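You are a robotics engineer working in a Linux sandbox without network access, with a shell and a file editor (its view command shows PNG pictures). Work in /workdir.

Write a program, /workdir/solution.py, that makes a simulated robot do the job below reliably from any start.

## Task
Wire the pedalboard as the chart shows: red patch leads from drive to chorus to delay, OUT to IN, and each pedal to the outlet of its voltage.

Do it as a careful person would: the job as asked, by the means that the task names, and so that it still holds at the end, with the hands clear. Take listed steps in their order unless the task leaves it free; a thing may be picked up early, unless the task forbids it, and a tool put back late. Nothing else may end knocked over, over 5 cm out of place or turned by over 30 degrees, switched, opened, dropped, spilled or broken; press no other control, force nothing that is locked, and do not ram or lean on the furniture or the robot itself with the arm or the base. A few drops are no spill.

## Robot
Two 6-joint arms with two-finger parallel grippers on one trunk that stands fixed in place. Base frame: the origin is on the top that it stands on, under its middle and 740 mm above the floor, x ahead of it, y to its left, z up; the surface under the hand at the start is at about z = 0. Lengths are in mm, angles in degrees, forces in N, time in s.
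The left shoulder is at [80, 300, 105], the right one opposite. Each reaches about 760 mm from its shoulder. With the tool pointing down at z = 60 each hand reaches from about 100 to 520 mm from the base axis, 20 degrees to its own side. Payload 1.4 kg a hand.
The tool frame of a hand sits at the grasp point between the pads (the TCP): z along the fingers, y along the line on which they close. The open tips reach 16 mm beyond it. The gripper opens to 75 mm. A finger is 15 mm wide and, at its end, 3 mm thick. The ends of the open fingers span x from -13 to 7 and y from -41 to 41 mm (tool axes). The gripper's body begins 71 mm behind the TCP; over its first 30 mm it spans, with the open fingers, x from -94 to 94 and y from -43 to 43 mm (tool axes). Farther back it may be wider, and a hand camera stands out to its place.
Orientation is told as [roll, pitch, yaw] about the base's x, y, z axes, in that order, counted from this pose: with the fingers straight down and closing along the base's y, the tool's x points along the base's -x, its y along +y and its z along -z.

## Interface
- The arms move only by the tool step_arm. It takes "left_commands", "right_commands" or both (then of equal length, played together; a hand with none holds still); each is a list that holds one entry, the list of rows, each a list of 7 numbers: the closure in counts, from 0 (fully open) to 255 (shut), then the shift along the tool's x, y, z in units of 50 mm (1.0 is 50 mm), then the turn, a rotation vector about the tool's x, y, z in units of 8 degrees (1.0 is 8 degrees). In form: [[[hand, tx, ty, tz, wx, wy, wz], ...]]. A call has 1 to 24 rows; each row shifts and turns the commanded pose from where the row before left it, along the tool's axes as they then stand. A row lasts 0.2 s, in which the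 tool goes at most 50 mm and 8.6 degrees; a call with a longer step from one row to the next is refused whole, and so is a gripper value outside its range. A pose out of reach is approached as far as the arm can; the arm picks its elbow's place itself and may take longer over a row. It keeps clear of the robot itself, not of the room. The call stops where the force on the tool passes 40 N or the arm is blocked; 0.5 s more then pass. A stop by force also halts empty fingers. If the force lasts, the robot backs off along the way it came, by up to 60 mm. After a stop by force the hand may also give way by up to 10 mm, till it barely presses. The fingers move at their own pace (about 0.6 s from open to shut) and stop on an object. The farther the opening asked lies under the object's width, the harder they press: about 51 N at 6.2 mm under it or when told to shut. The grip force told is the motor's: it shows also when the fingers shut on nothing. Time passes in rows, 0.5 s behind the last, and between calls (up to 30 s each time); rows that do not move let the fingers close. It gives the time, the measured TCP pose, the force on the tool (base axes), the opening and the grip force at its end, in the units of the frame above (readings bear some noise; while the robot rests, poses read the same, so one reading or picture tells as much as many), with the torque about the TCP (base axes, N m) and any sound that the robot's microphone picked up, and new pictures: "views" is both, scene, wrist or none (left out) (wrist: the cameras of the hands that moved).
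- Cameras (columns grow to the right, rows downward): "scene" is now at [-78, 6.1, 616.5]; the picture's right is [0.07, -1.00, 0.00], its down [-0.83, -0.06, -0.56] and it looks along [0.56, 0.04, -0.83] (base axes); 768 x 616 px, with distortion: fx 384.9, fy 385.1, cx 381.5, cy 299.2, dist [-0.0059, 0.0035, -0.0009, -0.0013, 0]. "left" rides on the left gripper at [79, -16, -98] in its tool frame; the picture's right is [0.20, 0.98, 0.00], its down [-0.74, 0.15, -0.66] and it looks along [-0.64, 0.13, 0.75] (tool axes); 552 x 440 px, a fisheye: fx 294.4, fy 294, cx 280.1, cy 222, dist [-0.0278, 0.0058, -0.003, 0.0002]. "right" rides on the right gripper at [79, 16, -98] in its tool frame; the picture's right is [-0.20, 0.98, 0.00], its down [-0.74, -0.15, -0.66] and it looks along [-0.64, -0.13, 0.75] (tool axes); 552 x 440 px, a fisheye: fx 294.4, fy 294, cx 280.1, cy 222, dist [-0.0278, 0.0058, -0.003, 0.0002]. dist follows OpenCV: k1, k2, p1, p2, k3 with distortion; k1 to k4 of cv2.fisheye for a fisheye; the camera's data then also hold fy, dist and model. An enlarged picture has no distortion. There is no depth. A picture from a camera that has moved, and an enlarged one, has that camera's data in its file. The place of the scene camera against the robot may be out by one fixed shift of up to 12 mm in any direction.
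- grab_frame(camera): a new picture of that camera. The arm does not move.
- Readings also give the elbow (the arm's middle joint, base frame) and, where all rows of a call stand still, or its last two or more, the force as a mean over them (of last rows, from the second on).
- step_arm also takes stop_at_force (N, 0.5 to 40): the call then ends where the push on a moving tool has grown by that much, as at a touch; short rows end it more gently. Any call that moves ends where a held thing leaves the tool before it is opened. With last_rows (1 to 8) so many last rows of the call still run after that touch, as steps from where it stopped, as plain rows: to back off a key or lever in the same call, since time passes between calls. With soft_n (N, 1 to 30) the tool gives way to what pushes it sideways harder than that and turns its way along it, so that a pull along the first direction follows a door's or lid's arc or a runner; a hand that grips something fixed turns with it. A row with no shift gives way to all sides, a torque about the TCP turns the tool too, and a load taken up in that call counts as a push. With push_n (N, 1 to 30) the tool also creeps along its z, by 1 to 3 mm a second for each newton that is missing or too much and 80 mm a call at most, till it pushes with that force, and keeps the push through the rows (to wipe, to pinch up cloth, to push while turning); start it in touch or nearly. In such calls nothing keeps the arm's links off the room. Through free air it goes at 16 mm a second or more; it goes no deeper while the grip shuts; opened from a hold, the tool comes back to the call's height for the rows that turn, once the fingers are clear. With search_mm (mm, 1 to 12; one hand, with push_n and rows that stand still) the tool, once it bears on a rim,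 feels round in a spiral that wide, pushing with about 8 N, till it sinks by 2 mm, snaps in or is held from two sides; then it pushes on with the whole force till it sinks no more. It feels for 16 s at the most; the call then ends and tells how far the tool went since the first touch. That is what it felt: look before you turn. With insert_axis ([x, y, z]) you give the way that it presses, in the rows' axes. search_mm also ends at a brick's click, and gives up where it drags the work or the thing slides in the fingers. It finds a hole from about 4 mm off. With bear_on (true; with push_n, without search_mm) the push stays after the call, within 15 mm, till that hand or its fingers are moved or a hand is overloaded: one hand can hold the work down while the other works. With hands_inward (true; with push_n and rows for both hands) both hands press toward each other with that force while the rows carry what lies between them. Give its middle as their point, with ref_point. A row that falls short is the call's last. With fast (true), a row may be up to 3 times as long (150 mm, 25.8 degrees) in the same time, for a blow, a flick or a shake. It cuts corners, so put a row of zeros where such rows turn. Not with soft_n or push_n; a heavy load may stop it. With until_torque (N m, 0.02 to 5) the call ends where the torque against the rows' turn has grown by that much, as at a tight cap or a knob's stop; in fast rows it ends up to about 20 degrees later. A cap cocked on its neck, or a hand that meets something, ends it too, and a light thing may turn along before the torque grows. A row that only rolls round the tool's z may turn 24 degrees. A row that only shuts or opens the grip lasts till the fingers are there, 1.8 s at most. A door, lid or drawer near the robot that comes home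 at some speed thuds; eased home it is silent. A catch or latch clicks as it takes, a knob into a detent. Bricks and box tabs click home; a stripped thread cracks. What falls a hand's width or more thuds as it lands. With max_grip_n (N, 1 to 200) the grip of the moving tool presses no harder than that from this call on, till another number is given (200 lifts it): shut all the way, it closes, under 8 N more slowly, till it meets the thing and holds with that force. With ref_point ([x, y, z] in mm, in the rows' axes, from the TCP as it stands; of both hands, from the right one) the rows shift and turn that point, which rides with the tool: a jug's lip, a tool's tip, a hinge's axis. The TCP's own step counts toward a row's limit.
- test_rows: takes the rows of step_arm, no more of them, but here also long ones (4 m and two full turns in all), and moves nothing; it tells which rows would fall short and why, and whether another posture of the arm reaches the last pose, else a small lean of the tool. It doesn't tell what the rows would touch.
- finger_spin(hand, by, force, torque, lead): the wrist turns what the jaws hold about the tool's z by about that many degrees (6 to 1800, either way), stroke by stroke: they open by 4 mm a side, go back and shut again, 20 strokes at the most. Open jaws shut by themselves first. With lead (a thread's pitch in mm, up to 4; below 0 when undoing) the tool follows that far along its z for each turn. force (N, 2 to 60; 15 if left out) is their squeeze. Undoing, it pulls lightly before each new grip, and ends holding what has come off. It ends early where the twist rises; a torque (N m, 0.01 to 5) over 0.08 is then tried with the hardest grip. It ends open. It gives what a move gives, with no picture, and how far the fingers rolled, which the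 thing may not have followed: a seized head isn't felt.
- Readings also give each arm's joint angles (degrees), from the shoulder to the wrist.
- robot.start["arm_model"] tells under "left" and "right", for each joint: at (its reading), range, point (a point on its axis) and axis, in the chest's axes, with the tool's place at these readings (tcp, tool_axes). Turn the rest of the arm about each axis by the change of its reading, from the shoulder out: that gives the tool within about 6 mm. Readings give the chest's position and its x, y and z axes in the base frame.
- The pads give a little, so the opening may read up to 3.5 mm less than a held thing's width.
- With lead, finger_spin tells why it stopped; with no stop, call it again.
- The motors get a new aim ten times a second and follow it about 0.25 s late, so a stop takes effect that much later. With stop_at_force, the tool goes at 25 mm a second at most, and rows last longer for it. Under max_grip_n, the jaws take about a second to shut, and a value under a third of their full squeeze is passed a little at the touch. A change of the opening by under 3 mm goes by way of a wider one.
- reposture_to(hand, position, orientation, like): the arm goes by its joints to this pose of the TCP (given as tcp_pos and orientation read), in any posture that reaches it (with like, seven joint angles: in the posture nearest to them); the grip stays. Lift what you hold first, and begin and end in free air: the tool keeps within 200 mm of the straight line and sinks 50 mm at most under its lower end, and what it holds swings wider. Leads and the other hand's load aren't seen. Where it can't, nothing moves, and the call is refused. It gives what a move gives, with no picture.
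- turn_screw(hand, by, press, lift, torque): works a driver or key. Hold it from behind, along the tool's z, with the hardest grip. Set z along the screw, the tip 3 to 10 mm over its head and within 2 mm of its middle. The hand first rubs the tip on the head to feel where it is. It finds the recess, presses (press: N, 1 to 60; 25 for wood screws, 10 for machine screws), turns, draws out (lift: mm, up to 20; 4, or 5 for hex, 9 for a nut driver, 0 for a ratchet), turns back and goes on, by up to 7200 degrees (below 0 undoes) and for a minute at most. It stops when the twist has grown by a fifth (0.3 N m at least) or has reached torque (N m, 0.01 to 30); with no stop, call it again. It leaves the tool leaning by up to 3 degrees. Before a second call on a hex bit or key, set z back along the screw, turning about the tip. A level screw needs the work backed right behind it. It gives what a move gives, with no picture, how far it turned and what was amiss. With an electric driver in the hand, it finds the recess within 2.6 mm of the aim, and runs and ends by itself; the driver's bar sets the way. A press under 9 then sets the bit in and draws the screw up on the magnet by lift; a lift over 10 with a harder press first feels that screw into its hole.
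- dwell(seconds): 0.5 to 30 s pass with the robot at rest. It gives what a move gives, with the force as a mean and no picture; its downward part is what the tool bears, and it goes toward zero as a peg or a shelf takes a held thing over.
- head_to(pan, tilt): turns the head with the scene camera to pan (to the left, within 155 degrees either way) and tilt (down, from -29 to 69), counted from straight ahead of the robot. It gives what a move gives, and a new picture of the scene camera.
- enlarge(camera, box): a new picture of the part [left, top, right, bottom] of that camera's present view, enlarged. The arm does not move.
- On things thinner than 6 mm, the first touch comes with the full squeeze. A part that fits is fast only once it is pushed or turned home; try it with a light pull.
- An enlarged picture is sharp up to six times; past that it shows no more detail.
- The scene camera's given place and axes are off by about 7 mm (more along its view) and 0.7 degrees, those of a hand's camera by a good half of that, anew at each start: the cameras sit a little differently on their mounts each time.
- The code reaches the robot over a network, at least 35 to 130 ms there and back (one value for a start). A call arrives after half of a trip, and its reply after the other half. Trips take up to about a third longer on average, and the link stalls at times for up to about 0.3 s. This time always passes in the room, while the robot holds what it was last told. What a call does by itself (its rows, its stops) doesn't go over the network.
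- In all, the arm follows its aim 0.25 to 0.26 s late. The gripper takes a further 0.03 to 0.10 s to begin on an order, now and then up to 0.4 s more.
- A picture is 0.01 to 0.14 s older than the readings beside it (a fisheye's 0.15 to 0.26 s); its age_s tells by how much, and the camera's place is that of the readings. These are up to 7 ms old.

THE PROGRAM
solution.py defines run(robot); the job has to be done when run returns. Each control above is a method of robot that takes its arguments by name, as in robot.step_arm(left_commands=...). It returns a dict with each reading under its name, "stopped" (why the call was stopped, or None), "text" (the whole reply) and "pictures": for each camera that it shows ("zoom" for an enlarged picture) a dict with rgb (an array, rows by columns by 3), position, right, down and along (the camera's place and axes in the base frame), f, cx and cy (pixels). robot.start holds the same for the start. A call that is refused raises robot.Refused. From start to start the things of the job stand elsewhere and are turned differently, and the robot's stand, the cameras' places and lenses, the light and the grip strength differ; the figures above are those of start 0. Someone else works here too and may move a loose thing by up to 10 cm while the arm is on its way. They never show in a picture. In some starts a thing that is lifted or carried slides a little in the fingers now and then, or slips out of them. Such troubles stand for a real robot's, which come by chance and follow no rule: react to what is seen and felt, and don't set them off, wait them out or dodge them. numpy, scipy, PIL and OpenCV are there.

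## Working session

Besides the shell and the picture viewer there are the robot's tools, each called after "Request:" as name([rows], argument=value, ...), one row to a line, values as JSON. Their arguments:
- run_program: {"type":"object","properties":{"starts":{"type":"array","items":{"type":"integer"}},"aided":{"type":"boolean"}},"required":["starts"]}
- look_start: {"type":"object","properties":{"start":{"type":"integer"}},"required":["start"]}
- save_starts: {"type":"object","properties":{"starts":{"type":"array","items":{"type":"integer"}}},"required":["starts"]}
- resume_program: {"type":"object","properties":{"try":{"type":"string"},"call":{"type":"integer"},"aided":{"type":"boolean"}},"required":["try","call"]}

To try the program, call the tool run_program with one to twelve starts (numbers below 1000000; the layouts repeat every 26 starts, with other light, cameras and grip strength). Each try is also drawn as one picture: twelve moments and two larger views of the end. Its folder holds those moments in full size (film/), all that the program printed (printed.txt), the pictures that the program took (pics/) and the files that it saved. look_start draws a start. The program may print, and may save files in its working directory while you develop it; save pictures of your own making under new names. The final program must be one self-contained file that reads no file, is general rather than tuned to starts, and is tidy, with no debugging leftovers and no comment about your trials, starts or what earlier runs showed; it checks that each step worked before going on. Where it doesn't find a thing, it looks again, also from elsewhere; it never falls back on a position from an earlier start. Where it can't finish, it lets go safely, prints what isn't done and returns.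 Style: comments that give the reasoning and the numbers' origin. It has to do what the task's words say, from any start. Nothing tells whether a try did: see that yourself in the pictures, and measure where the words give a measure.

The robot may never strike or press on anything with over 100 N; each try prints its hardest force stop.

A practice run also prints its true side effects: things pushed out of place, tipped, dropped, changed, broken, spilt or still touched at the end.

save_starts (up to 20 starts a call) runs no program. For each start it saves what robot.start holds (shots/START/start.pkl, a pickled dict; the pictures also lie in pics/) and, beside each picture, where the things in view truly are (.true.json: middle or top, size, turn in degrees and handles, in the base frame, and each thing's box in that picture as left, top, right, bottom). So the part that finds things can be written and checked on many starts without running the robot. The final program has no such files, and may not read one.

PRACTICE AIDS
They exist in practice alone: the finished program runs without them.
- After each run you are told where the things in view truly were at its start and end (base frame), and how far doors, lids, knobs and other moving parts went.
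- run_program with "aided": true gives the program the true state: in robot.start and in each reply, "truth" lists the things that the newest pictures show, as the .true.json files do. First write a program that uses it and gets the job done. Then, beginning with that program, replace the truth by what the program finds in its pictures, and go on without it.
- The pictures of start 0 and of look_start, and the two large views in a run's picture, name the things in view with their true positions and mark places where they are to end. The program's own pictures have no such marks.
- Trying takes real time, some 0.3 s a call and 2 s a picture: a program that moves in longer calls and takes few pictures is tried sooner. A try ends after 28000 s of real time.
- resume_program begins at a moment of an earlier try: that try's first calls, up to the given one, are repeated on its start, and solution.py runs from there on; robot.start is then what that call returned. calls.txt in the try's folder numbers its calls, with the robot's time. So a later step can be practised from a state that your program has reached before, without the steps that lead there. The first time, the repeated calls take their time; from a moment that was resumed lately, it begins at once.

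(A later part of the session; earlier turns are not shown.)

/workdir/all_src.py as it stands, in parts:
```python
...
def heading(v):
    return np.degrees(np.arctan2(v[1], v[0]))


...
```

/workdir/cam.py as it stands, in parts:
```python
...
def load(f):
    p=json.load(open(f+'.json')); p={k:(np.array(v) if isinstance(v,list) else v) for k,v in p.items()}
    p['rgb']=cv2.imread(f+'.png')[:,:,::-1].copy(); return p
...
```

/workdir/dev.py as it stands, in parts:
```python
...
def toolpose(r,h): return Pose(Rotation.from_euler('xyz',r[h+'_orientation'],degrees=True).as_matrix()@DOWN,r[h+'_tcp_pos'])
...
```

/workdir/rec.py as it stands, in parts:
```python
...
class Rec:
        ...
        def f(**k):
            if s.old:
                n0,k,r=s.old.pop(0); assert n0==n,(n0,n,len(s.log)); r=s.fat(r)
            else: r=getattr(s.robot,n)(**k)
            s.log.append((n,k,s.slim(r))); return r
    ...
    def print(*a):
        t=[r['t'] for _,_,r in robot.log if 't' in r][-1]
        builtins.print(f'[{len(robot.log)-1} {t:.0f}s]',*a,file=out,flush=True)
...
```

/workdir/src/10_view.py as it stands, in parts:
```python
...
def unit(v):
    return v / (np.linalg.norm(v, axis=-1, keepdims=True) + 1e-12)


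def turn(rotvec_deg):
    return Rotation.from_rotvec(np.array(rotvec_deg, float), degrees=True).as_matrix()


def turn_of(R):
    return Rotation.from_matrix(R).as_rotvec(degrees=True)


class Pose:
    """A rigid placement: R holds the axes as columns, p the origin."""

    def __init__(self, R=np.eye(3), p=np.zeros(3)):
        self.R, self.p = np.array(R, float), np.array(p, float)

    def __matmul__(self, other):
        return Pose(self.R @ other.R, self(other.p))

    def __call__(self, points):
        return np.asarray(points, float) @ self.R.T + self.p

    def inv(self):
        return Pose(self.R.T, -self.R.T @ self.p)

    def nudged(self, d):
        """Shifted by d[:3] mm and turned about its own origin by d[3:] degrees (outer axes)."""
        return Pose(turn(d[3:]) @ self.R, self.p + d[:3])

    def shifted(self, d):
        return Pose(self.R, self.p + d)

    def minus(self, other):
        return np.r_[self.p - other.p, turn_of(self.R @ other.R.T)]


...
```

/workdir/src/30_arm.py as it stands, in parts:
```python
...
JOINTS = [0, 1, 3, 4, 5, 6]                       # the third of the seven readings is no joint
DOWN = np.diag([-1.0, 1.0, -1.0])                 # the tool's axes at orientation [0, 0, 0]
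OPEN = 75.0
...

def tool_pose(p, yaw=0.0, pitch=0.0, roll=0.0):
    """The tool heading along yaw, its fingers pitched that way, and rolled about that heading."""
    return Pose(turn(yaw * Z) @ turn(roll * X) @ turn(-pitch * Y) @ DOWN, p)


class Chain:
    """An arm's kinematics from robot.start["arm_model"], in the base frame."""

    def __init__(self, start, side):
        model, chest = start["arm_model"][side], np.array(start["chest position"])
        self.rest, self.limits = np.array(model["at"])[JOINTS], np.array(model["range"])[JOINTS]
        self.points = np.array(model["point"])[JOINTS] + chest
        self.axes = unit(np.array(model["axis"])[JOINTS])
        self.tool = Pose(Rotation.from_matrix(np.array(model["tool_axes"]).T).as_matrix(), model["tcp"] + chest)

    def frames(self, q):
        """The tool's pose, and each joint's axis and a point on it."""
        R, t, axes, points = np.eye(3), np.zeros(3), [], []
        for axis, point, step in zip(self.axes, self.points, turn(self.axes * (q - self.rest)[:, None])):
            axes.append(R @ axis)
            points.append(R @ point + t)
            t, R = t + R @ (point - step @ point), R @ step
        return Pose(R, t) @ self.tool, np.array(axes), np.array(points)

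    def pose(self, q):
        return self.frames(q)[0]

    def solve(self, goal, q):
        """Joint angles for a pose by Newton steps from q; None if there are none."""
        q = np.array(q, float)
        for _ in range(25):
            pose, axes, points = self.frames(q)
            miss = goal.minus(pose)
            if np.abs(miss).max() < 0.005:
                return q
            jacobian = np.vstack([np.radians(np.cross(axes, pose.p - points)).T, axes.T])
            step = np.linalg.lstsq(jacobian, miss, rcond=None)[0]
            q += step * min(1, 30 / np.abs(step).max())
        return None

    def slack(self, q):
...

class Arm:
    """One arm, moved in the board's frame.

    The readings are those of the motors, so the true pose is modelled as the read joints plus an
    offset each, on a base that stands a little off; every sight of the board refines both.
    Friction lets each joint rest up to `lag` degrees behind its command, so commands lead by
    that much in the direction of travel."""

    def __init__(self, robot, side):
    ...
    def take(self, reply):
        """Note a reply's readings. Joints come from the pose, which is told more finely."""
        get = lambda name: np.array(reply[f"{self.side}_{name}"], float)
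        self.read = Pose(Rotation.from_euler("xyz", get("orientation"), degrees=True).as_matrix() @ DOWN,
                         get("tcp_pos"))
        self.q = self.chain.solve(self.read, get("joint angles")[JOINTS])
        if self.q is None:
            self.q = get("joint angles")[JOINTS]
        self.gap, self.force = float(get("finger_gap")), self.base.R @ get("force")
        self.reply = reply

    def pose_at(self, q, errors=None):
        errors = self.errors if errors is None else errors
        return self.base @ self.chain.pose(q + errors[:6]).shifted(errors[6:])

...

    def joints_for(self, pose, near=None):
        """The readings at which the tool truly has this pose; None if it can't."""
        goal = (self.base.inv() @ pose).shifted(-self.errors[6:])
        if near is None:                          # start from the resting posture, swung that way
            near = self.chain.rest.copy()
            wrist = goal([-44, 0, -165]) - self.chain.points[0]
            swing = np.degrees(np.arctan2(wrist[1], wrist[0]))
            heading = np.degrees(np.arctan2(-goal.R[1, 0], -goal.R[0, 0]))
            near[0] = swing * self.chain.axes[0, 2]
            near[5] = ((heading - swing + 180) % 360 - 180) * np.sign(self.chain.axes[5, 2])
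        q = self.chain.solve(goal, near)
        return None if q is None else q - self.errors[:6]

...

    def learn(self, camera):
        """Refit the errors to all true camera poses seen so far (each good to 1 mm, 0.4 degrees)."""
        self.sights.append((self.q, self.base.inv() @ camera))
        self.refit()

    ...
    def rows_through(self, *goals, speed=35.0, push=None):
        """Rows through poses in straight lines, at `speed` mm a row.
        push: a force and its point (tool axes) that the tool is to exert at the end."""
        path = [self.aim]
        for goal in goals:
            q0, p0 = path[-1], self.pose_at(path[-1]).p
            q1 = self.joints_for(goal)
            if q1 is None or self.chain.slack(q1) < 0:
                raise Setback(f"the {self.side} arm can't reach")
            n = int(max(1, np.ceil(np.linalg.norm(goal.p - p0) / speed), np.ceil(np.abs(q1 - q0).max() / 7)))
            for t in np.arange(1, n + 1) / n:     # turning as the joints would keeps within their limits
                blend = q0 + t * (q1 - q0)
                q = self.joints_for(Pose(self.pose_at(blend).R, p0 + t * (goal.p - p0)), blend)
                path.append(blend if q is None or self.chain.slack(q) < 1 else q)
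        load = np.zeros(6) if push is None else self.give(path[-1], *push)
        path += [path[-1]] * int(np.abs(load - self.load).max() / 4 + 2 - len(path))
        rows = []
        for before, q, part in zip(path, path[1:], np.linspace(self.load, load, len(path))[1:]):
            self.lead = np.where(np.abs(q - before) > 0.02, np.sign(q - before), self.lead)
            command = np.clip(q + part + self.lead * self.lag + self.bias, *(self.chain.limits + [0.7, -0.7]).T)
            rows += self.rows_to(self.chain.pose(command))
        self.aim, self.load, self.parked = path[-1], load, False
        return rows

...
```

```bash
cd /workdir && cat d3.py tops.py sm.py dev.py; ls runs | tail -30; ls shots | wc -l; nproc; free -m; python sm.py 015
```

```text
from d2 import *
class Fake:
    def __init__(s,start): s.start=start
_logs={}
def bench_at(run,n):
    "the bench at the look that ended with call n"
    run=run.replace('/','_start')
    if run not in _logs: _logs.clear(); _logs[run]=loadlog(run),notes(run)
    log,nts=_logs[run]; st=log[0][2]; st=dict(st,pictures={c:dict(p,rgb=cv2.imread(p['file'])[:,:,::-1]) for c,p in st['pictures'].items()})
    b=Bench(Fake(st)); k=[k for w,i,k in nts if w=='look' and i==n][0]
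    zs=[pic(log,j) for j in [i for i in range(n+1) if log[i][0]=='enlarge' and log[i][1]['camera']=='scene' and log[i][1]['box'][2]-log[i][1]['box'][0]>200][-3:]]
    w=[i for i in range(n+1) if log[i][0]=='head_to' or log[i][0]=='grab_frame' and log[i][1]['camera']=='scene'][-1]
    vs=zs+[pic(log,w)]
    for v in vs: v.pose=Pose(*k['scene'])
    b.scene=vs[-1]; b.views=vs; b.overhead=Overhead(vs); b.truth=log[w][2].get('truth')
    for arm in b.arms: arm.base=Pose(*k['base'])
    for e,s in zip(b.ends,k['sockets']): e.socket=s
    if 'ends' in k:
        for e,(seen,cable,tried,home) in zip(b.ends,k['ends']):
            e.seen=e.last=seen and Lying(e.kind,*seen); e.cable=cable; e.home=home; e.tried=[t if isinstance(t,str) else (t[0],getattr(b,t[1])) for t in tried]
        for arm,err in zip(b.arms,k['errors']): arm.errors=err
    else:
        for kind in (PATCH,BARREL):
            es=[e for e in b.ends if e.kind is kind]
            if not all(e.socket for e in es): identify(b.overhead,es,{e:b.projected(e) for e in es if e.socket})
    return b
def desc(b,m):
    if m is None: return None
    e=m.end
    return (m.what,b.ends.index(e),e.seen.middle.round().tolist(),round(e.seen.yaw),m.arm.side[0],round(float(m.cost),1),m.socket if m.what=='plug' else (m.spot.middle.round().tolist(),round(m.spot.yaw)),(m.tool(CORNER)[:2].round().tolist(),m.goal(CORNER)[:2].round().tolist()) if m.what=='tow' else '')
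from dev import *
# tops.py RUN[:call,call..] ...   (call -1 = last)
ims=[]
for a in sys.argv[1:]:
    run,_,calls=a.partition(':')
    d=glob.glob(f'runs/{run.replace("/","_start")}*')[0]; fs=sorted(glob.glob(d+'/top_*.jpg'),key=lambda f:int(f.split('_')[-1][:-4]))
    if calls: fs=[fs[int(c)] if int(c)<0 else d+'/top_%03d.jpg'%int(c) for c in calls.split(',')]
    for f in fs:
        im=cv2.imread(f)[:,:,::-1][150:610,150:940].copy(); cv2.putText(im,run.split('/')[-1]+':'+f.split('_')[-1][:-4],(5,20),0,.7,(255,255,255),2); ims.append(im)
k=1 if len(ims)<=4 else .6
save(tile([cv2.resize(im,None,fx=k,fy=k,interpolation=cv2.INTER_AREA) for im in ims],min(len(ims),2 if len(ims)<=4 else 3)))
import sys,glob,re
for d in sorted(glob.glob(f'runs/{sys.argv[1]}*'),key=lambda d:int(d.split('start')[1])):
    out=[]
    for l in open(d+'/out.txt'):
        m=re.match(r'\[(\d+) \d+s\] (STEP|SETBACK|DONE|STUCK|Trace)(.*)',l)
        if not m: 
            if re.match(r'\w*Error',l): out.append(l.strip())
            continue
        n,w,r=m.groups(); r=r.split()
        if w=='STEP':
            if r[0]=='reseat': out.append(f'{n}:RESEAT'); continue
            c=r[r.index('cost')+1]; arm=r[r.index('cost')-1][0]
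            out.append(f"{n}:{r[0][0].upper()}{r[1]}{arm}{'~' if 'rev' in l else ''}"+(f'({float(c):.0f})' if float(c)>7 else ''))
        elif w=='SETBACK': out.append('!'+' '.join(x for x in r if x not in('the','left','right'))[:34]+'!')
        else: out.append(w)
    s=int(d.split('start')[1]); print(f'{s}/L{s%26}',' '.join(out))
import glob, pickle, json, sys, os
_src=''.join(open(f).read() for f in sorted(glob.glob('/workdir/src/*.py')))
open('/workdir/all_src.py','w').write(_src)
exec(compile(_src,'/workdir/all_src.py','exec'))
np.set_printoptions(precision=2,suppress=True,linewidth=220)
def loadpic(f):
    f=f[:-4] if f.endswith('.png') else f
    p=json.load(open(f+'.json')); p['rgb']=cv2.imread(f+'.png')[:,:,::-1].copy(); return p
_r=open('/workdir/rec.py').read();exec(_r[:_r.index('class Rec')]);loadlog=_loadlog
def V(p):
    if 'rgb' not in p: p=dict(p,rgb=cv2.imread(p['file'])[:,:,::-1].copy())
    return View(p)
def save(im,name='a'):
    cv2.imwrite(f'/workdir/v/{name}.png',np.nan_to_num(im).clip(0,255).astype(np.uint8)[...,::-1] if im.ndim==3 else np.nan_to_num(im).clip(0,255).astype(np.uint8))
def tile(ims,cols):
    h=max(i.shape[0] for i in ims);w=max(i.shape[1] for i in ims)
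    out=np.zeros((h*((len(ims)+cols-1)//cols),w*min(cols,len(ims)),3),np.float32)
    for k,i in enumerate(ims):
        if i.ndim==2:i=np.dstack([i]*3)
        out[k//cols*h:k//cols*h+i.shape[0],k%cols*w:k%cols*w+i.shape[1]]=np.nan_to_num(i)
    return out
def toolpose(r,h): return Pose(Rotation.from_euler('xyz',r[h+'_orientation'],degrees=True).as_matrix()@DOWN,r[h+'_tcp_pos'])
def draw_plug(v,kind,pose,tool=None,gap=0,col=(0,255,0),im=None):
    im=v.rgb.copy() if im is None else im
    pts,_,_=outline(kind,pose.inv()(v.pose.p))
    hid=behind_fingers((tool.inv()@pose)(pts),tool.inv()(v.pose.p),gap) if tool is not None else np.zeros(len(pts),bool)
    for p,hh in zip(v.pixels(pose(pts)),hid): cv2.circle(im,tuple(int(round(x)) for x in p),1,(0,0,255) if hh else col,-1)
    return im
def commands(log,h):
    "commanded pose after each call"
    cmd=toolpose(log[0][2],h); out={}
    for i,(n,k,r) in enumerate(log):
        if n=='step_arm' and h+'_commands' in k:
            for row in k[h+'_commands'][0]: cmd=cmd@Pose(turn(np.array(row[4:])*8),np.array(row[1:4])*50)
            out[i]=cmd
            if r['stopped']: cmd=toolpose(r,h)
    return out
def notes(run): return pickle.load(open(glob.glob(f'/workdir/runs/{run}*')[0]+'/notes.pkl','rb'))
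def note(*a,**k): pass
def pic(log,i):
    p=log[i][2]['pictures']; return V(next(iter(p.values())))
def labels_of(log):
    i=[i for i,l in enumerate(log) if l[0]=='head_to'][0]
    s=pic(log,i); B=find_board(s); s.pose=B.inv()@s.told; coarse_register(s,[12]*3+[.8]*3)
    zs=[pic(log,i+k) for k in (1,2,3)]
    for z in zs: z.pose=s.pose
    register(zs[:2],HOLES,[10]*3+[.5]*3,(8,3)); return print_marks(zs[:2]),zs
def look_of(run,n):
    log=loadlog(run); k=[k for w,i,k in notes(run) if w=='look' and i==n][0]
    vs=[pic(log,j) for j in [i for i in range(n+1) if log[i][0]=='enlarge' and log[i][1]['camera']=='scene'][-3:]]
    for v in vs: v.pose=Pose(*k['scene'])
    return Overhead(vs),vs,k
005_start0
006_start0
007_start0
008_start0
009_start0
010_start0
011_start0
012_start26
012_start27
012_start28
012_start29
012_start30
012_start31
012_start32
012_start33
012_start34
012_start35
012_start36
012_start37
013_start34
014_start27
014_start34
015_start52
015_start53
015_start55
015_start56
015_start57
015_start60
015_start61
015_start69
29
2
               total        used        free      shared  buff/cache   available
Mem:            3984         344        3661          13         206        3640
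Swap:              0           0           0
52/L0 26:T6l 39:T5r 50:C0l(14) 64:T1l(9) 75:T3l 86:T3l(8) 98:P3l 119:T2l(9) 130:P2l 151:P1l(14) 172:P0l 195:P4r !power plug doesn't enter its socke! 229:P5r !power plug doesn't enter its socke! 263:P9r 286:C8r 300:T8r 312:C8l~(7) 326:T8l(9) 337:C8l~(10) 351:T8r(11) 362:T8r(16) 373:C8r(18) !hand holds 1.5 mm instead of 10.8! STUCK
53/L1 32:T5r 43:T7r(23) 54:T6r 66:T7r(7) 77:C0l 91:C1l 105:T3l 116:T3l(8) 127:P3l 151:T2l(9) 162:P2l 186:P1l 210:T0r 222:P0l 248:P5r(9) 271:C4r 285:T4r 296:C4r 310:T4r 321:C4r(9) 335:T4r(10) 346:C4l~(9) 362:C4l~(11) 378:T4r(13) !hand holds 0.7 mm instead of 3.4! 388:C4l~(14) 404:C4r(16)
55/L3 32:T6r 43:C1l 57:C0l 71:P2l 93:P3l 114:T1l(9) !arm was stopped (out of reach)! 126:P1l(10) 148:P0l 172:P7r 209:RESEAT !hand holds 1.9 mm instead of 10.8! 225:RESEAT 239:C6r 253:C6r 267:T6r(7) 278:C6r(9) 292:T6r(12) 303:C6l~(9) 319:C6l~(11) 335:C6l~(14) 351:C6r(15) 365:T6r(15) 376:C6l~(18) 392:C6r(19) 406:T6r(20) !hand holds 0.8 mm instead of 3.4! 416:C6l~(22) 432:T6r(19)
56/L4 26:T9r(30) 37:T5r 48:T4r 60:C2l 74:T0l 85:P0l(8) 107:T1l(10) 118:P1l 139:T3l 150:P3l(8) 171:P2l 206:P9r 228:T8r(9) !hand holds 0.0 mm instead of 3.4! 239:T8r(15) 250:C8r 264:C8r 278:C8r(9) 292:T8r(10) 303:C8r(12) 317:T8r(13) 328:C8r(15) 342:T8r(16) 353:C8r(18) 367:T8r(19) 378:C8r(22) STUCK
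57/L5 32:T7r 43:C3l 57:C2l 71:T0l 82:P0l 104:P1l 126:P2l 147:P3l 169:P7r 190:C6r 204:T6r !hand holds 0.4 mm instead of 3.4! 214:C6l~ 230:T6l 243:P6l 264:P9r(10) 285:T8r 296:P8r(10) !hand holds 2.0 mm instead of 10.8! 307:T8r(8) 318:P8l(10) 340:P4r 361:T5l !hand holds 0.1 mm instead of 3.4! 372:T5r 384:P5r DONE
60/L8 27:C0l(11) 41:P2l 62:T3l 73:T3l(10) 84:T3l(20) 95:T3l(27) 106:T3l(29) 117:T3l(35) 128:P3l 149:P0l 170:P1l 191:P8r 217:C9r 231:T9l 242:P9l 265:P7r 286:T6r !hand holds 0.1 mm instead of 3.4! 296:C6r 310:P6l !grip is too near tip for plug to g! 330:P6l !grip is too near tip for plug to g! 350:C6l 364:T6r(7) 375:P6l 396:P5r STUCK
61/L9 29:T6r 40:T5r(24) 52:T4r(11) !hand holds 0.0 mm instead of 3.4! 62:T4r(14) !hand holds 0.0 mm instead of 3.4! 72:C2l 87:C3l(9) 101:T0l 112:T0l(8) 123:P0l(10) 145:T1l 156:P1l 178:T2l 189:P2l 212:P3l 237:P5r STUCK
69/L17 35:T4r(8) !hand holds 0.0 mm instead of 3.4! 45:T4r(11) !hand holds 0.0 mm instead of 3.4! 55:T4r(14) !hand holds 0.0 mm instead of 3.4! 65:T7r(14) 76:C2l 90:T0l 101:P0l(9) STUCK
```

```bash
cd /workdir && python - <<'E'
import pickle,numpy as np
np.set_printoptions(precision=3,suppress=True,linewidth=200)
s=pickle.load(open('shots/0/start.pkl','rb'))
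for side in ('left','right'):
    m=s['arm_model'][side]
    for k in m: print(side,k,np.array(m[k]))
print(s['chest position'])
import json,glob
print(glob.glob('shots/0/*')+glob.glob('shots/0/pics/*'))
print(json.load(open(glob.glob('shots/0/**/*scene*.true.json',recursive=True)[0])))
E
```

```text
left at [ 0.56 25.13  0.   76.38 79.14 89.29  0.69]
left range [[-148.  173.]
 [ -88.  118.]
 [   0.    0.]
 [   2.  175.]
 [ -88.   88.]
 [   2.  178.]
 [-118.  118.]]
left point [[ 60.  300.  -40.9]
 [ 80.  299.8   0. ]
 [ 80.  299.8   0. ]
 [192.1 298.7 239. ]
 [444.2 296.2 248.9]
 [482.8 295.9 174.5]
 [442.9 295.8 139.6]]
left axis [[ 0.     0.    -1.   ]
 [ 0.01   1.     0.   ]
 [ 0.     0.     0.   ]
 [ 0.01   1.     0.   ]
 [ 0.01   1.     0.   ]
 [ 1.    -0.01  -0.011]
 [ 0.011  0.012  1.   ]]
left slides [False False False False False False False]
left tcp [397.4 294.1   9.2]
left tool_axes [[-1.    -0.002  0.011]
 [-0.002  1.    -0.012]
 [-0.011 -0.012 -1.   ]]
right at [ 0.47 26.    0.   73.47 81.71 89.4   0.76]
right range [[-148.  173.]
 [ -88.  118.]
 [   0.    0.]
 [   2.  175.]
 [ -88.   88.]
 [   2.  178.]
 [-118.  118.]]
right point [[  60.  -300.   -40.9]
 [  80.  -299.8    0. ]
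 [  80.  -299.8    0. ]
 [ 195.7 -298.9  237.3]
 [ 447.3 -296.8  256.1]
 [ 485.2 -296.5  181.3]
 [ 445.  -296.5  146.9]]
right axis [[ 0.     0.     1.   ]
 [-0.008  1.     0.   ]
 [ 0.     0.     0.   ]
 [-0.008  1.     0.   ]
 [-0.008  1.     0.   ]
 [-1.    -0.008  0.021]
 [-0.021  0.01  -1.   ]]
right slides [False False False False False False False]
right tcp [ 398.3 -294.9   16.8]
right tool_axes [[-1.     0.005  0.021]
 [ 0.005  1.     0.01 ]
 [-0.021  0.01  -1.   ]]
[0.2, -0.2, 105.1]
['shots/0/start.pkl', 'shots/0/pics', 'shots/0/pics/000_scene.png', 'shots/0/pics/000_left.json', 'shots/0/pics/000_left.png', 'shots/0/pics/000_scene.json', 'shots/0/pics/000_scene.true.json', 'shots/0/pics/000_right.true.json', 'shots/0/pics/000_right.png', 'shots/0/pics/000_left.true.json', 'shots/0/pics/000_right.json']
{'time_s': 0.0, 'things': [{'name': 'red patch lead', 'centre': [158.0, 316.0, 3.0], 'corners': [[140.0, 367.0, 2.0], [115.0, 351.0, 2.0], [176.0, 248.0, 7.0], [210.0, 269.0, 7.0]], 'top_z': 7.0, 'box': [191, 342, 241, 383]}, {'name': 'patch plug', 'centre': [229.0, 239.0, 7.0], 'size': [14.0, 14.0, 74.0], 'yaw': -14.0, 'tilt': 90, 'foot_top_z': [0.0, 14.0], 'box': [234, 326, 275, 345]}, {'name': 'patch plug', 'centre': [195.0, 218.0, 7.0], 'size': [14.0, 14.0, 74.0], 'yaw': -22.0, 'tilt': 90, 'foot_top_z': [0.0, 14.0], 'box': [241, 343, 282, 363]}, {'name': 'red patch lead', 'centre': [331.0, 256.0, 3.0], 'corners': [[344.0, 309.0, 2.0], [314.0, 309.0, 2.0], [310.0, 189.0, 7.0], [350.0, 188.0, 7.0]], 'top_z': 7.0, 'box': [228, 277, 296, 300]}, {'name': 'patch plug', 'centre': [349.0, 153.0, 7.0], 'size': [14.0, 14.0, 74.0], 'yaw': -47.0, 'tilt': 90, 'foot_top_z': [0.0, 14.0], 'box': [295, 279, 333, 288]}, {'name': 'patch plug', 'centre': [309.0, 154.0, 7.0], 'size':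 [14.0, 14.0, 74.0], 'yaw': -55.0, 'tilt': 90, 'foot_top_z': [0.0, 14.0], 'box': [291, 296, 330, 304]}, {'name': 'black power lead', 'centre': [218.0, -146.0, 2.0], 'corners': [[218.0, -16.0, 5.0], [185.0, -255.0, 2.0], [216.0, -261.0, 2.0], [257.0, -22.0, 5.0]], 'top_z': 5.0, 'box': [398, 331, 542, 383]}, {'name': 'black power plug', 'centre': [221.0, 5.0, 6.0], 'size': [11.0, 11.0, 46.0], 'yaw': -1.0, 'tilt': 90, 'foot_top_z': [0.0, 11.0], 'box': [373, 343, 399, 353]}, {'name': 'black power plug', 'centre': [261.0, -1.0, 6.0], 'size': [11.0, 11.0, 46.0], 'yaw': 2.0, 'tilt': 90, 'foot_top_z': [0.0, 11.0], 'box': [379, 324, 403, 333]}, {'name': 'black power lead', 'centre': [339.0, -130.0, 2.0], 'corners': [[320.0, -9.0, 5.0], [318.0, -243.0, 2.0], [350.0, -242.0, 2.0], [358.0, 3.0, 5.0]], 'top_z': 5.0, 'box': [392, 283, 523, 316]}, {'name': 'black power plug', 'centre': [314.0, 11.0, 6.0], 'size': [11.0, 11.0, 46.0], 'yaw': 24.0, 'tilt': 90, 'foot_top_z': [0.0, 11.0], 'box': [374, 300, 398, 308]}, {'name': 'black power plug', 'centre': [352.0, 23.0, 6.0], 'size': [11.0, 11.0, 46.0], 'yaw': 24.0, 'tilt': 90, 'foot_top_z': [0.0, 11.0], 'box': [370, 283, 392, 291]}, {'name': 'black power lead', 'centre': [467.0, -275.0, 2.0], 'corners': [[578.0, -207.0, 5.0], [357.0, -305.0, 2.0], [368.0, -335.0, 2.0], [593.0, -244.0, 5.0]], 'top_z': 5.0, 'box': [489, 209, 564, 299]}, {'name': 'black power plug', 'centre': [597.0, -199.0, 6.0], 'size': [11.0, 11.0, 46.0], 'yaw': -60.0, 'tilt': 90, 'foot_top_z': [0.0, 11.0], 'box': [480, 200, 491, 214]}, {'name': 'black power plug', 'centre': [612.0, -236.0, 6.0], 'size': [11.0, 11.0, 46.0], 'yaw': -56.0, 'tilt': 90, 'foot_top_z': [0.0, 11.0], 'box': [496, 197, 506, 211]}, {'name': 'pedalboard', 'centre': [458.0, 83.0, 40.0], 'size': [502.0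, 142.0, 79.0], 'yaw': -90.0, 'tilt': 0, 'foot_top_z': [0.0, 79.0], 'box': [225, 201, 480, 278]}]}
```

```bash
cd /workdir && cp -r src src_old2 && python - <<'E'
import re
p='src/10_view.py'; s=open(p).read()
s=s.replace('''    """A rigid placement: R holds the axes as columns, p the origin."""
''','''    """A rigid placement, or a stack of them: R holds the axes as columns, p the origin."""
''').replace("return Pose(self.R @ other.R, self(other.p))","return Pose(self.R @ other.R, (self.R @ other.p[..., None])[..., 0] + self.p)")
s=s.replace('''def turn_of(R):''','''def about(axis, degrees):
    return turn(np.multiply.outer(degrees, axis))


def turn_of(R):''')
open(p,'w').write(s)
p='src/30_arm.py'; s=open(p).read()
a=s.index('def tool_pose'); b=s.index('class Arm:')
s=s[:a]+'''def tool_pose(p, yaw=0.0, pitch=0.0, roll=0.0):
    """The tool heading along yaw, its fingers pitched that way, and rolled about that heading."""
    return Pose(about(Z, yaw) @ about(X, roll) @ about(Y, -pitch) @ DOWN, p)


class Chain:
    """An arm's kinematics from robot.start["arm_model"], in the base frame: a swing about the
    upright, three pitch joints, and a wrist whose last two axes meet."""

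    def __init__(self, start, side):
        model, chest = start["arm_model"][side], np.array(start["chest position"])
        self.rest, self.limits = np.array(model["at"])[JOINTS], np.array(model["range"])[JOINTS]
        self.points, self.axes = np.array(model["point"])[JOINTS] + chest, unit(np.array(model["axis"])[JOINTS])
        self.tool = Pose(np.array(model["tool_axes"]).T, model["tcp"] + chest)
        # Stretched upright, the arm lies in one plane with all axes along the base's. That rids
        # the model of its rounding, so that the closed solution below is exact.
        tool, axes, points = self.frames(UPRIGHT)
        points[:, 1] = tool.p[1] = points[0, 1]
        self.rest, self.axes, self.points, self.tool = UPRIGHT, np.round(axes), points, Pose(np.round(tool.R), tool.p)
        wrist = np.r_[points[5, :2], points[4, 2]]
        self.wrist = self.tool.inv()(wrist)
        self.links = np.diff([*points[:4], wrist], axis=0) @ [1, 0, 1j]          # as complex numbers in that plane
        self.limits[2, 0] = np.angle(self.links[2] / self.links[1], deg=True) + 10      # never quite straight

    def frames(self, q):
        """The tool's pose, and each joint's axis and a point on it."""
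        R, t, axes, points = np.eye(3), np.zeros(3), [], []
        for axis, point, step in zip(self.axes, self.points, turn(self.axes * (q - self.rest)[:, None])):
            axes.append(R @ axis)
            points.append(R @ point + t)
            t, R = t + R @ (point - step @ point), R @ step
        return Pose(R, t) @ self.tool, np.array(axes), np.array(points)

    def pose(self, q):
        return self.frames(q)[0]

    def solve(self, goal):
        """Joint angles for a pose, or for a stack of poses. Too far off, the arm points that way."""
        foot, upper, fore, hand = self.links
        x, y, z = np.moveaxis(goal.R @ self.wrist + goal.p - self.points[0], -1, 0)
        swing = np.arctan2(y, x)
        R = about(Z, -np.degrees(swing)) @ goal.R @ self.tool.R.T
        pitch = np.arctan2(R[..., 0, 2], R[..., 2, 2]) % (2 * np.pi)
        span = np.hypot(x, y) + 1j * z - foot - hand * np.exp(-1j * pitch)
        bend = (abs(span) ** 2 - abs(upper) ** 2 - abs(fore) ** 2) / (2 * abs(upper * fore))
        elbow = np.arccos(np.clip(bend, -1, 1)) + np.angle(fore / upper)
        shoulder = np.angle((upper + fore * np.exp(-1j * elbow)) / span)
        q = np.stack([swing, shoulder, elbow, pitch - shoulder - elbow, -np.arcsin(R[..., 1, 2].clip(-1, 1)),
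                      np.arctan2(R[..., 1, 0], R[..., 1, 1])], -1)
        return UPRIGHT + np.degrees(q) * self.axes.sum(1)

    def slack(self, q):
        """Degrees left to the nearest joint limit."""
        return np.minimum(q - self.limits[:, 0], self.limits[:, 1] - q).min(-1)


'''+s[b:]
s=s.replace('''DOWN = np.diag''','''UPRIGHT = np.array([0, 0, 0, 0, 90, 0.0])
DOWN = np.diag''')
s=s.replace('''        self.q = self.chain.solve(self.read, get("joint angles")[JOINTS])
        if self.q is None:
            self.q = get("joint angles")[JOINTS]
''','''        self.q = self.chain.solve(self.read)
''')
a=s.index('    def joints_for'); b=s.index('    def learn')
s=s[:a]+'''    def joints_for(self, pose):
        """The readings at which the tool truly has this pose."""
        return self.chain.solve((self.base.inv() @ pose).shifted(-self.errors[6:])) - self.errors[:6]

    def slack(self, pose):
        return self.chain.slack(self.joints_for(pose))

'''+s[b:]
s=s.replace("if q1 is None or self.chain.slack(q1) < 0:","if self.chain.slack(q1) < 0:")
s=s.replace("q = self.joints_for(Pose(self.pose_at(blend).R, p0 + t * (goal.p - p0)), blend)","q = self.joints_for(Pose(self.pose_at(blend).R, p0 + t * (goal.p - p0)))")
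s=s.replace("path.append(blend if q is None or self.chain.slack(q) < 1 else q)","path.append(blend if self.chain.slack(q) < 1 else q)")
open(p,'w').write(s)
E
cat > t20.py <<'E'
from d3 import *
log=loadlog('015_start57')
for side in ('left','right'):
    ch=Chain(log[0][2],side); print(ch.links,ch.wrist,ch.limits.T,ch.axes.sum(1))
    e=[];f=[]
    for n,k,r in log:
        if side+'_tcp_pos' in r:
            P=toolpose(r,side); q=ch.solve(P); e.append(q-np.array(r[side+'_joint angles'])[JOINTS]); f.append(ch.pose(q).minus(P))
    e=np.array(e); print(e.mean(0),e.std(0),np.abs(e).max(0),np.abs(f).max())
E
python t20.py; grep -n "out of reach" runs/015_start55/out.txt; sed -n '/^\[114 /,/^\[127 /p' runs/015_start55/out.txt
```

```text
[ 20.   +40.9j   -0.02+264.02j -60.05+244.98j  -0.03 +74.03j] [ -44.05    0.   -166.31] [[-148.    -88.     23.77  -88.      2.   -118.  ]
 [ 173.    118.    175.     88.    178.    118.  ]] [-1.  1.  1.  1. -1. -1.]
[-0.02 -0.02  0.01  0.01 -0.02 -0.02] [0.05 0.04 0.05 0.06 0.06 0.05] [0.14 0.16 0.16 0.17 0.17 0.14] 5.258016244624741e-13
[ 20.   +40.9j   -0.07+264.05j -60.  +245.08j  -0.02 +74.02j] [ -44.04    0.   -166.35] [[-148.    -88.     23.74  -88.      2.   -118.  ]
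 [ 173.    118.    175.     88.    178.    118.  ]] [1. 1. 1. 1. 1. 1.]
[ 0.03 -0.01 -0.01  0.02  0.02  0.03] [0.06 0.04 0.06 0.05 0.06 0.05] [0.2  0.14 0.19 0.18 0.17 0.14] 5.115907697472721e-13
63:[118 171s]    short: ["left hand out of reach, approached as far as the arm can: row 7 (row 7: the arm would meet the robot's body; short by 7.0 mm and 1.0 degrees)"]
64:[119 172s] SETBACK the left arm was stopped (out of reach)
[114 159s] look base [-375.8  -15.9] 0.9 [0.98, 0.94, None, None, 1.0, 1.0, 1.0, 1.0, 1.0, 1.0]
[114 159s] STEP tow 1 [-197.8    1.7] -27 left cost 9.0 ([-245.0, 55.0], -41) ([-309.0, 97.0], [-329.0, 174.0])
[117 169s]    cable 3.0 [-0.4 -2.4  3.4 -0.6  0.2 -0. ] [0.9 0.7 8. ]
[118 171s]    short: ["left hand out of reach, approached as far as the arm can: row 7 (row 7: the arm would meet the robot's body; short by 7.0 mm and 1.0 degrees)"]
[119 172s] SETBACK the left arm was stopped (out of reach)
[126 178s] look base [-375.8  -16. ] 0.9 [0.88, 0.9, None, None, 1.0, 1.0, 1.0, 1.0, 1.0, 1.0]
[126 178s] STEP plug 1 [-236.2   47.7] -40 left cost 9.5 ('chorus', 2) ('pitch', 20, '')
[128 185s]    fit 0.63 [-2.  -2.3  1.5] [ 0.  -0.3 -0.1]
[129 187s]    down [-0.3  2.7  0.2  0.2  0.2  0.3] [-0.2  0.9  6.2]
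[131 190s]    gap 12.6
[133 193s]    sight left 21 [ 0.2 -0.2 -1.3  0.5  0.3  0.1]
[133 193s]    tip [-23.5   1.7  43.5   0.3   0.4   0.4] [ 2.9 -4.9  1.6] 12.6
[135 195s]    fit 0.66 [ 0.5  0.  -0.5] [-0.  -0.5 -0.1]
[136 195s]    sight left 17 [ 0.1  0.1 -1.   0.4  0.1 -0.1]
[136 195s]    tip [-17.8  -1.    1.    0.   -0.7  -0.7] [-0.8 -0.4  2.3] 12.6
[137 197s]    before [-5.2 -1.6  2.4]
[138 198s]    before [-5.6 -0.4 -0. ]
[139 200s]    entered [5.6 0.6 0.5]
[140 204s]    pushed 12 [33.8  3.3  1.2] [-20.    5.   -1.8] snap None
[148 210s] look base [-375.8  -15.9] 0.9 [0.98, None, None, None, 1.0, 0.95, 1.0, 1.0, 1.0, 1.0]
[148 210s] STEP plug 0 [-152.1  -40.7] -122 left cost 3.4 ('delay', 0) ('pitch', 20, '')
[151 220s]    fit 0.57 [ 6.4 -4.1  4.9] [0.  6.8 1.7]
[152 222s]    down [ 1.6 -0.2  1.1 -0.4 -0.3  0.2] [-0.3  0.2  2.7]
[154 224s]    gap 12.6
[156 229s]    sight left 22 [-0.3  0.3 -1.7  0.6  0.5 -0.4]
[156 229s]    tip [-25.2  -0.3  38.5   1.2   0.5  -0.7] [ 4.  -6.2  1.8] 12.7
[158 230s]    fit 0.67 [0.8 0.1 0.8] [-0.   7.1 -0.2]
[159 230s]    sight left 16 [ 0.5  0.  -1.1  0.5  0.1 -0.1]
[159 230s]    tip [-16.3   0.2  -3.   -0.1   6.6   0.2] [-0.6 -0.1  2.5] 12.6
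[160 232s]    before [-5.5 -2.1 -4.1]
[161 234s]    before [-4.1 -1.4  3.5]
[162 236s]    before [-4.6  1.1 -1.1]
[163 237s]    entered [6.5 0.8 1.1]
[164 241s]    pushed 12 [34.9  3.9  1.9] [-17.2   3.4  -0.3] snap None
[172 247s] look base [-375.8  -15.9] 0.9 [None, None, None, None, 1.0, 1.0, 1.0, 1.0, 1.0, 1.0]
[172 247s] STEP plug 7 [ -47.4 -161.8] 77 right cost 2.5 ('supply', 2) ('pitch', 20, '')
[174 255s]    fit 0.59 [ 3.7  0.2 -1. ] [-0.   1.7 -0.3]
[175 257s]    down [-1.8 -2.   0.3 -0.4  0.4 -0.1] [ 0.  -0.8  4.8]
[177 260s]    gap 9.1
[179 263s]    sight right 14 [-1.8  0.4  1.1  0.3  0.1  0.5]
[179 263s]    tip [-25.8   0.3  47.6   0.3   0.    0.5] [4.8 1.3 2.2] 9.2
[181 265s]    fit 0.59 [0.4 0.4 0.7] [-0.   0.2  0. ]
[182 265s]    sight right 8 [-0.4  0.   1.   0.6  0.   0.4]
[182 265s]    tip [-18.1   0.3  -0.5  -0.    0.6   0.4] [-1.4  2.3  1.5] 9.2
[183 267s]    before [-6.2  0.2 -0.4]
[184 268s]    entered [2.8 0.8 0.9]
[186 270s]    fit 0.5 [ 0.4 -0.1 -0.3] [0.  0.7 0.2]
[187 270s]    sight right 9 [-0.1 -1.2  0.9  0.3  0.   0.1]
[187 270s]    tip [-10.8  -1.4   1.1   0.3  -0.1  -0.1] [ 5.6 -0.1  1. ] 9.2
[188 272s]    before [-3.9  0.5 -0.5]
[189 273s]    entered [ 3.4 -0.9  0.3]
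[190 276s]    pushed 10 [ 9.5 -0.9  1.1] [-19.2  -1.8   0.4]  None
[192 277s]    sight right 9 [-0.  -1.1  0.6  0.3 -0.   0.2]
[192 277s]    tip [ 6.4  0.5  0.2 -0.3 -0.1  0.8] [4.9 1.  0.1] 9.2
[193 280s]    pushed 12 [10.4 -0.8  1.1] [-21.2  -1.5  -0.8]  None
[195 282s]    sight right 9 [-0.4 -0.7  0.7  0.3  0.   0.3]
[195 282s]    tip [ 6.6  0.5  0.3 -0.1 -0.   0.7] [5.1 0.6 0.7] 9.2
[196 284s]    pushed 14 [11.2 -0.2  1.5] [-23.5  -2.7  -0.5]  None
[198 286s]    sight right 9 [-0.2 -0.8  0.7  0.3 -0.   0.2]
[198 286s]    tip [6.9 0.5 0.3 0.  0.1 0.5] [2.6 0.5 1. ] 9.4
[205 290s] look base [-375.8  -15.9] 0.9 [None, None, None, None, 1.0, 1.0, 1.0, None, 1.0, 1.0]
[206 290s]    depth ('drive', 2) 0.35 [-0.2  0.2  0.6  0.  -0.9  0.5]
[207 290s]    depth ('chorus', 2) 0.31 [-0.8 -0.1 -0.3  0.   0.4  0.2]
[207 290s]    depth ('chorus', 0) 0.3 [-0.3  0.7  0.3  0.  -0.3  1. ]
[208 290s]    depth ('delay', 0) 0.33 [-0.5 -0.2  0.2  0.  -0.2 -0.2]
[209 290s]    depth ('supply', 2) 0.34 [-2.7 -0.1  0.   0.   0.  -0.4]
[209 290s] STEP reseat ('supply', 2) 7.332142882979241
[211 297s]    sight right 12 [-0.6 -0.8  1.1  0.3  0.1  0.1]
[211 297s]    tip [ 5.9 -0.8 26.6  0.6 -0.1  0.1] [-0.5 -1.2  1.3] 20.6
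[212 297s]    fit 0.46 [-0.8 -0.   0.5] [-0.   1.9 -0.6]
[214 302s] SETBACK the right hand holds 1.9 mm instead of 10.8
[221 306s] look base [-375.9  -15.9] 0.9 [None, None, None, None, 1.0, 1.0, 1.0, None, 1.0, 1.0]
[222 306s]    depth ('drive', 2) 0.34 [-0.6  0.1 -0.   0.  -0.   0.5]
[223 306s]    depth ('chorus', 2) 0.31 [-0.6 -0.2 -0.4  0.   0.3  0.2]
[223 306s]    depth ('chorus', 0) 0.3 [-0.4  0.7  0.3  0.  -0.4  0.9]
[224 306s]    depth ('delay', 0) 0.34 [-0.5 -0.3  0.1  0.  -0.1 -0.2]
[225 306s]    depth ('supply', 2) 0.36 [-3.9  0.2 -0.1  0.  -0.2 -0.7]
[225 306s] STEP reseat ('supply', 2) 6.12403850628646
[227 313s]    sight right 12 [-0.7 -0.7  0.9  0.3 -0.1  0. ]
[227 313s]    tip [ 3.1 -0.9 23.9  0.1  0.4  0.2] [ 0.9 -0.9  2.1] 20.9
[228 313s]    fit 0.53 [-0.6  0.4 -0.1] [-0.  -0.1 -0.7]
[231 318s]    pushed 10 [11.6 -1.7  1.5] [-18.3  -1.8   0.4] snap None
[239 324s] look base [-375.9  -15.9] 0.9 [None, None, None, None, 1.0, 1.0, 1.0, None, 1.0, 1.0]
[239 324s] STEP carry 6 [ -91.3 -145.7] 76 right cost 3.9 ([-85.0, -140.0], 20) ('pitch', 20, '')
[241 332s]    fit 0.57 [ 3.9  0.4 -1.4] [0.  1.1 0. ]
[242 334s]    down [-0.7 -2.4  0.9 -0.3  0.2 -0.4] [-1.5 -2.4  6.7]
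[244 336s]    gap 9.6
[253 345s] look base [-375.8  -15.9] 0.9 [None, None, None, None, 1.0, 1.0, 1.0, None, 1.0, 1.0]
[253 345s] STEP carry 6 [ -83.3 -141.1] 22 right cost 6.0 ([-85.0, -140.0], 20) ('pitch', 20, '')
[255 350s]    fit 0.55 [ 1.9  0.8 -0.8] [-0.   2.1 -0.5]
[256 352s]    down [-2.  -1.9  0.8 -0.3  0.3  0. ] [ 0.4 -0.3  5.7]
[258 355s]    gap 9.5
[267 362s] look base [-375.8  -15.9] 0.9 [None, None, None, None, 1.0, 1.0, 1.0, None, 1.0, 1.0]
[267 362s] STEP tow 6 [ -82.5 -141.5] 20 right cost 7.1 ([-95.0, -149.0], 38) ([-161.0, -170.0], [-161.0, -200.0])
[270 370s]    cable 1.8 [ 0.1 -3.4  0.7 -1.  -0.1 -0.3] [-0.3  0.4  4.8]
[271 372s]    towed 1.7 [ 0.6 -0.3  3.1  0.2 -0.   0.1] [-0.2  0.7  1.8]
[278 377s] look base [-375.8  -15.9] 0.9 [None, None, None, None, 1.0, 1.0, 1.0, None, 1.0, 1.0]
[278 377s] STEP carry 6 [ -91.8 -148.8] 35 right cost 9.2 ([-85.0, -140.0], 40) ('pitch', 20, '')
[280 383s]    fit 0.56 [ 1.3  1.  -1. ] [-0.   1.4 -0.3]
[281 385s]    down [-2.3 -1.9  0.5 -0.3  0.7  0. ] [-1.2 -1.2  6.6]
[283 388s]    gap 9.3
[292 395s] look base [-375.8  -15.9] 0.9 [None, None, None, None, 1.0, 1.0, 1.0, None, 1.0, 1.0]
[292 395s] STEP tow 6 [ -83.5 -140. ] 39 right cost 11.9 ([-254.0, -166.0], 1) ([-117.0, -167.0], [-297.0, -167.0])
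[295 404s]    cable 1.5 [ 0.   1.7 -0.6  0.4 -0.1  0.4] [ 0.3 -0.5  3.3]
[296 408s]    towed 1.5 [ 0.2 -0.3  3.5 -0.4  0.1 -0. ] [ 1.3 -1.4  2. ]
[303 413s] look base [-375.8  -15.9] 0.9 [None, None, None, None, 1.0, 1.0, 1.0, None, 1.0, 1.0]
[303 413s] STEP carry 6 [-255.3 -148.1] 29 left cost 8.9 ([-250.0, -125.0], 20) ('pitch', -20, 'rev')
[306 423s]    fit 0.66 [-6.3 -1.8  2. ] [ 0.  -0.9 -1.1]
[307 425s]    down [ 0.5  3.4  2.   0.3  0.1 -0.1] [ 1.1 -0.3  5.7]
[309 428s]    gap 9.4
[319 440s] look base [-375.8  -15.9] 0.9 [None, None, None, None, 1.0, 1.0, 1.0, None, 1.0, 1.0]
[319 440s] STEP carry 6 [-250.  -115.5] 28 left cost 10.8 ([-250.0, -110.0], 20) ('pitch', -20, 'rev')
[322 450s]    fit 0.66 [-6.1 -1.7  1.5] [ 0.  -1.3 -0.5]
[323 452s]    down [0.6 5.2 1.8 0.9 0.1 0.3] [ 1.2 -0.9  5.7]
[325 454s]    gap 9.6
[335 466s] look base [-375.8  -15.9] 0.9 [None, None, None, None, 1.0, 1.0, 1.0, None, 1.0, 1.0]
[335 466s] STEP carry 6 [-251.6 -100.4] 28 left cost 13.6 ([-250.0, -110.0], 20) ('pitch', -20, 'rev')
[338 477s]    fit 0.66 [-4.8 -2.   1.5] [-0.  -1.5 -0.6]
[339 479s]    down [0.2 4.6 1.3 0.8 0.2 0.2] [ 2.3 -1.3  6.1]
[341 482s]    gap 9.7
[351 493s] look base [-375.8  -15.9] 0.9 [None, None, None, None, 1.0, 1.0, 1.0, None, 1.0, 1.0]
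[351 493s] STEP carry 6 [-252.6  -97.4] 30 right cost 15.2 ([-250.0, -110.0], 20) ('pitch', 20, '')
[353 500s]    fit 0.59 [1.9 1.9 0.2] [ 0.   1.2 -0.1]
[354 502s]    down [-0.9 -3.   0.6 -0.6  0.3  0.1] [-0.2 -0.2  8.2]
[356 504s]    gap 9.5
[365 513s] look base [-375.8  -15.9] 0.9 [None, None, None, None, 1.0, 1.0, 1.0, None, 1.0, 1.0]
[365 513s] STEP tow 6 [-250.9 -111.7] 24 right cost 15.2 ([-276.0, -118.0], 4) ([-290.0, -130.0], [-319.0, -122.0])
[368 522s]    cable 1.0 [-1.4  1.1 -0.3  0.2  0.2 -0.4] [ 0.9 -1.1  4. ]
[369 524s]    towed 1.0 [ 0.8 -1.1  2.7 -0.2 -0.1  0.2] [ 0.2 -0.4  2.7]
[376 530s] look base [-375.8  -15.9] 0.9 [None, None, None, None, 1.0, 1.0, 1.0, None, 1.0, 1.0]
[376 530s] STEP carry 6 [-276.5 -106.6] 24 left cost 18.1 ([-265.0, -125.0], 20) ('pitch', -20, 'rev')
[379 540s]    fit 0.68 [-5.5 -1.9  1.7] [-0.  -1.3 -0.8]
[380 542s]    down [0.4 4.3 1.5 0.7 0.2 0.1] [ 1.8 -0.1  4.5]
[382 545s]    gap 9.6
[392 556s] look base [-375.8  -15.9] 0.9 [None, None, None, None, 1.0, 1.0, 1.0, None, 1.0, 1.0]
[392 556s] STEP carry 6 [-265.5 -116.7] 22 right cost 19.1 ([-265.0, -125.0], 20) ('pitch', 20, '')
[394 562s]    fit 0.57 [1.6 1.7 0.2] [-0.   1.3 -0.6]
[395 564s]    down [-0.8 -3.5  0.5 -0.7  0.2 -0.1] [-3.3 -0.2  8.3]
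[397 567s]    gap 9.4
[406 576s] look base [-375.8  -15.9] 0.9 [None, None, None, None, 1.0, 1.0, 1.0, None, 1.0, 1.0]
[406 576s] STEP tow 6 [-265.1 -130.3] 22 right cost 20.2 ([-283.0, -132.0], -9) ([-305.0, -147.0], [-326.0, -126.0])
[409 585s]    cable 0.8 [-1.2  1.5 -0.4  0.3  0.1 -0.2] [ 0.8 -1.   4.9]
[409 585s] SETBACK the right hand holds 0.8 mm instead of 3.4
[416 590s] look base [-375.8  -15.9] 0.9 [None, None, None, None, 1.0, 1.0, 1.0, None, 1.0, 1.0]
[416 590s] STEP carry 6 [-268.8 -123.6] 30 left cost 22.0 ([-250.0, -125.0], 20) ('pitch', -20, 'rev')
[419 600s]    fit 0.69 [-5.5 -1.8  2. ] [ 0.  -1.1 -1.5]
[420 602s]    down [ 0.9  3.7  1.5  0.5 -0.1  0.2] [ 1.8 -0.7  5.1]
[422 605s]    gap 9.3
[432 616s] look base [-375.8  -15.9] 0.9 [None, None, None, None, 1.0, 1.0, 1.0, None, 1.0, 1.0]
[432 616s] STEP tow 6 [-248.6 -116.6] 23 right cost 19.4 ([-264.0, -120.0], -4) ([-295.0, -141.0], [-317.0, -120.0])
[435 625s]    cable 1.7 [-1.5  0.6 -0.5  0.2  0.2  0. ] [-0.1 -0.8  5.9]
[436 628s]    towed 1.7 [ 1.9 -0.7  2.3  0.  -0.   0. ] [ 2.8 -1.3  1.8]
[443 633s] look base [-375.8  -15.9] 0.9 [None, None, None, None, 1.0, 1.0, 1.0, None, 1.0, 1.0]
```

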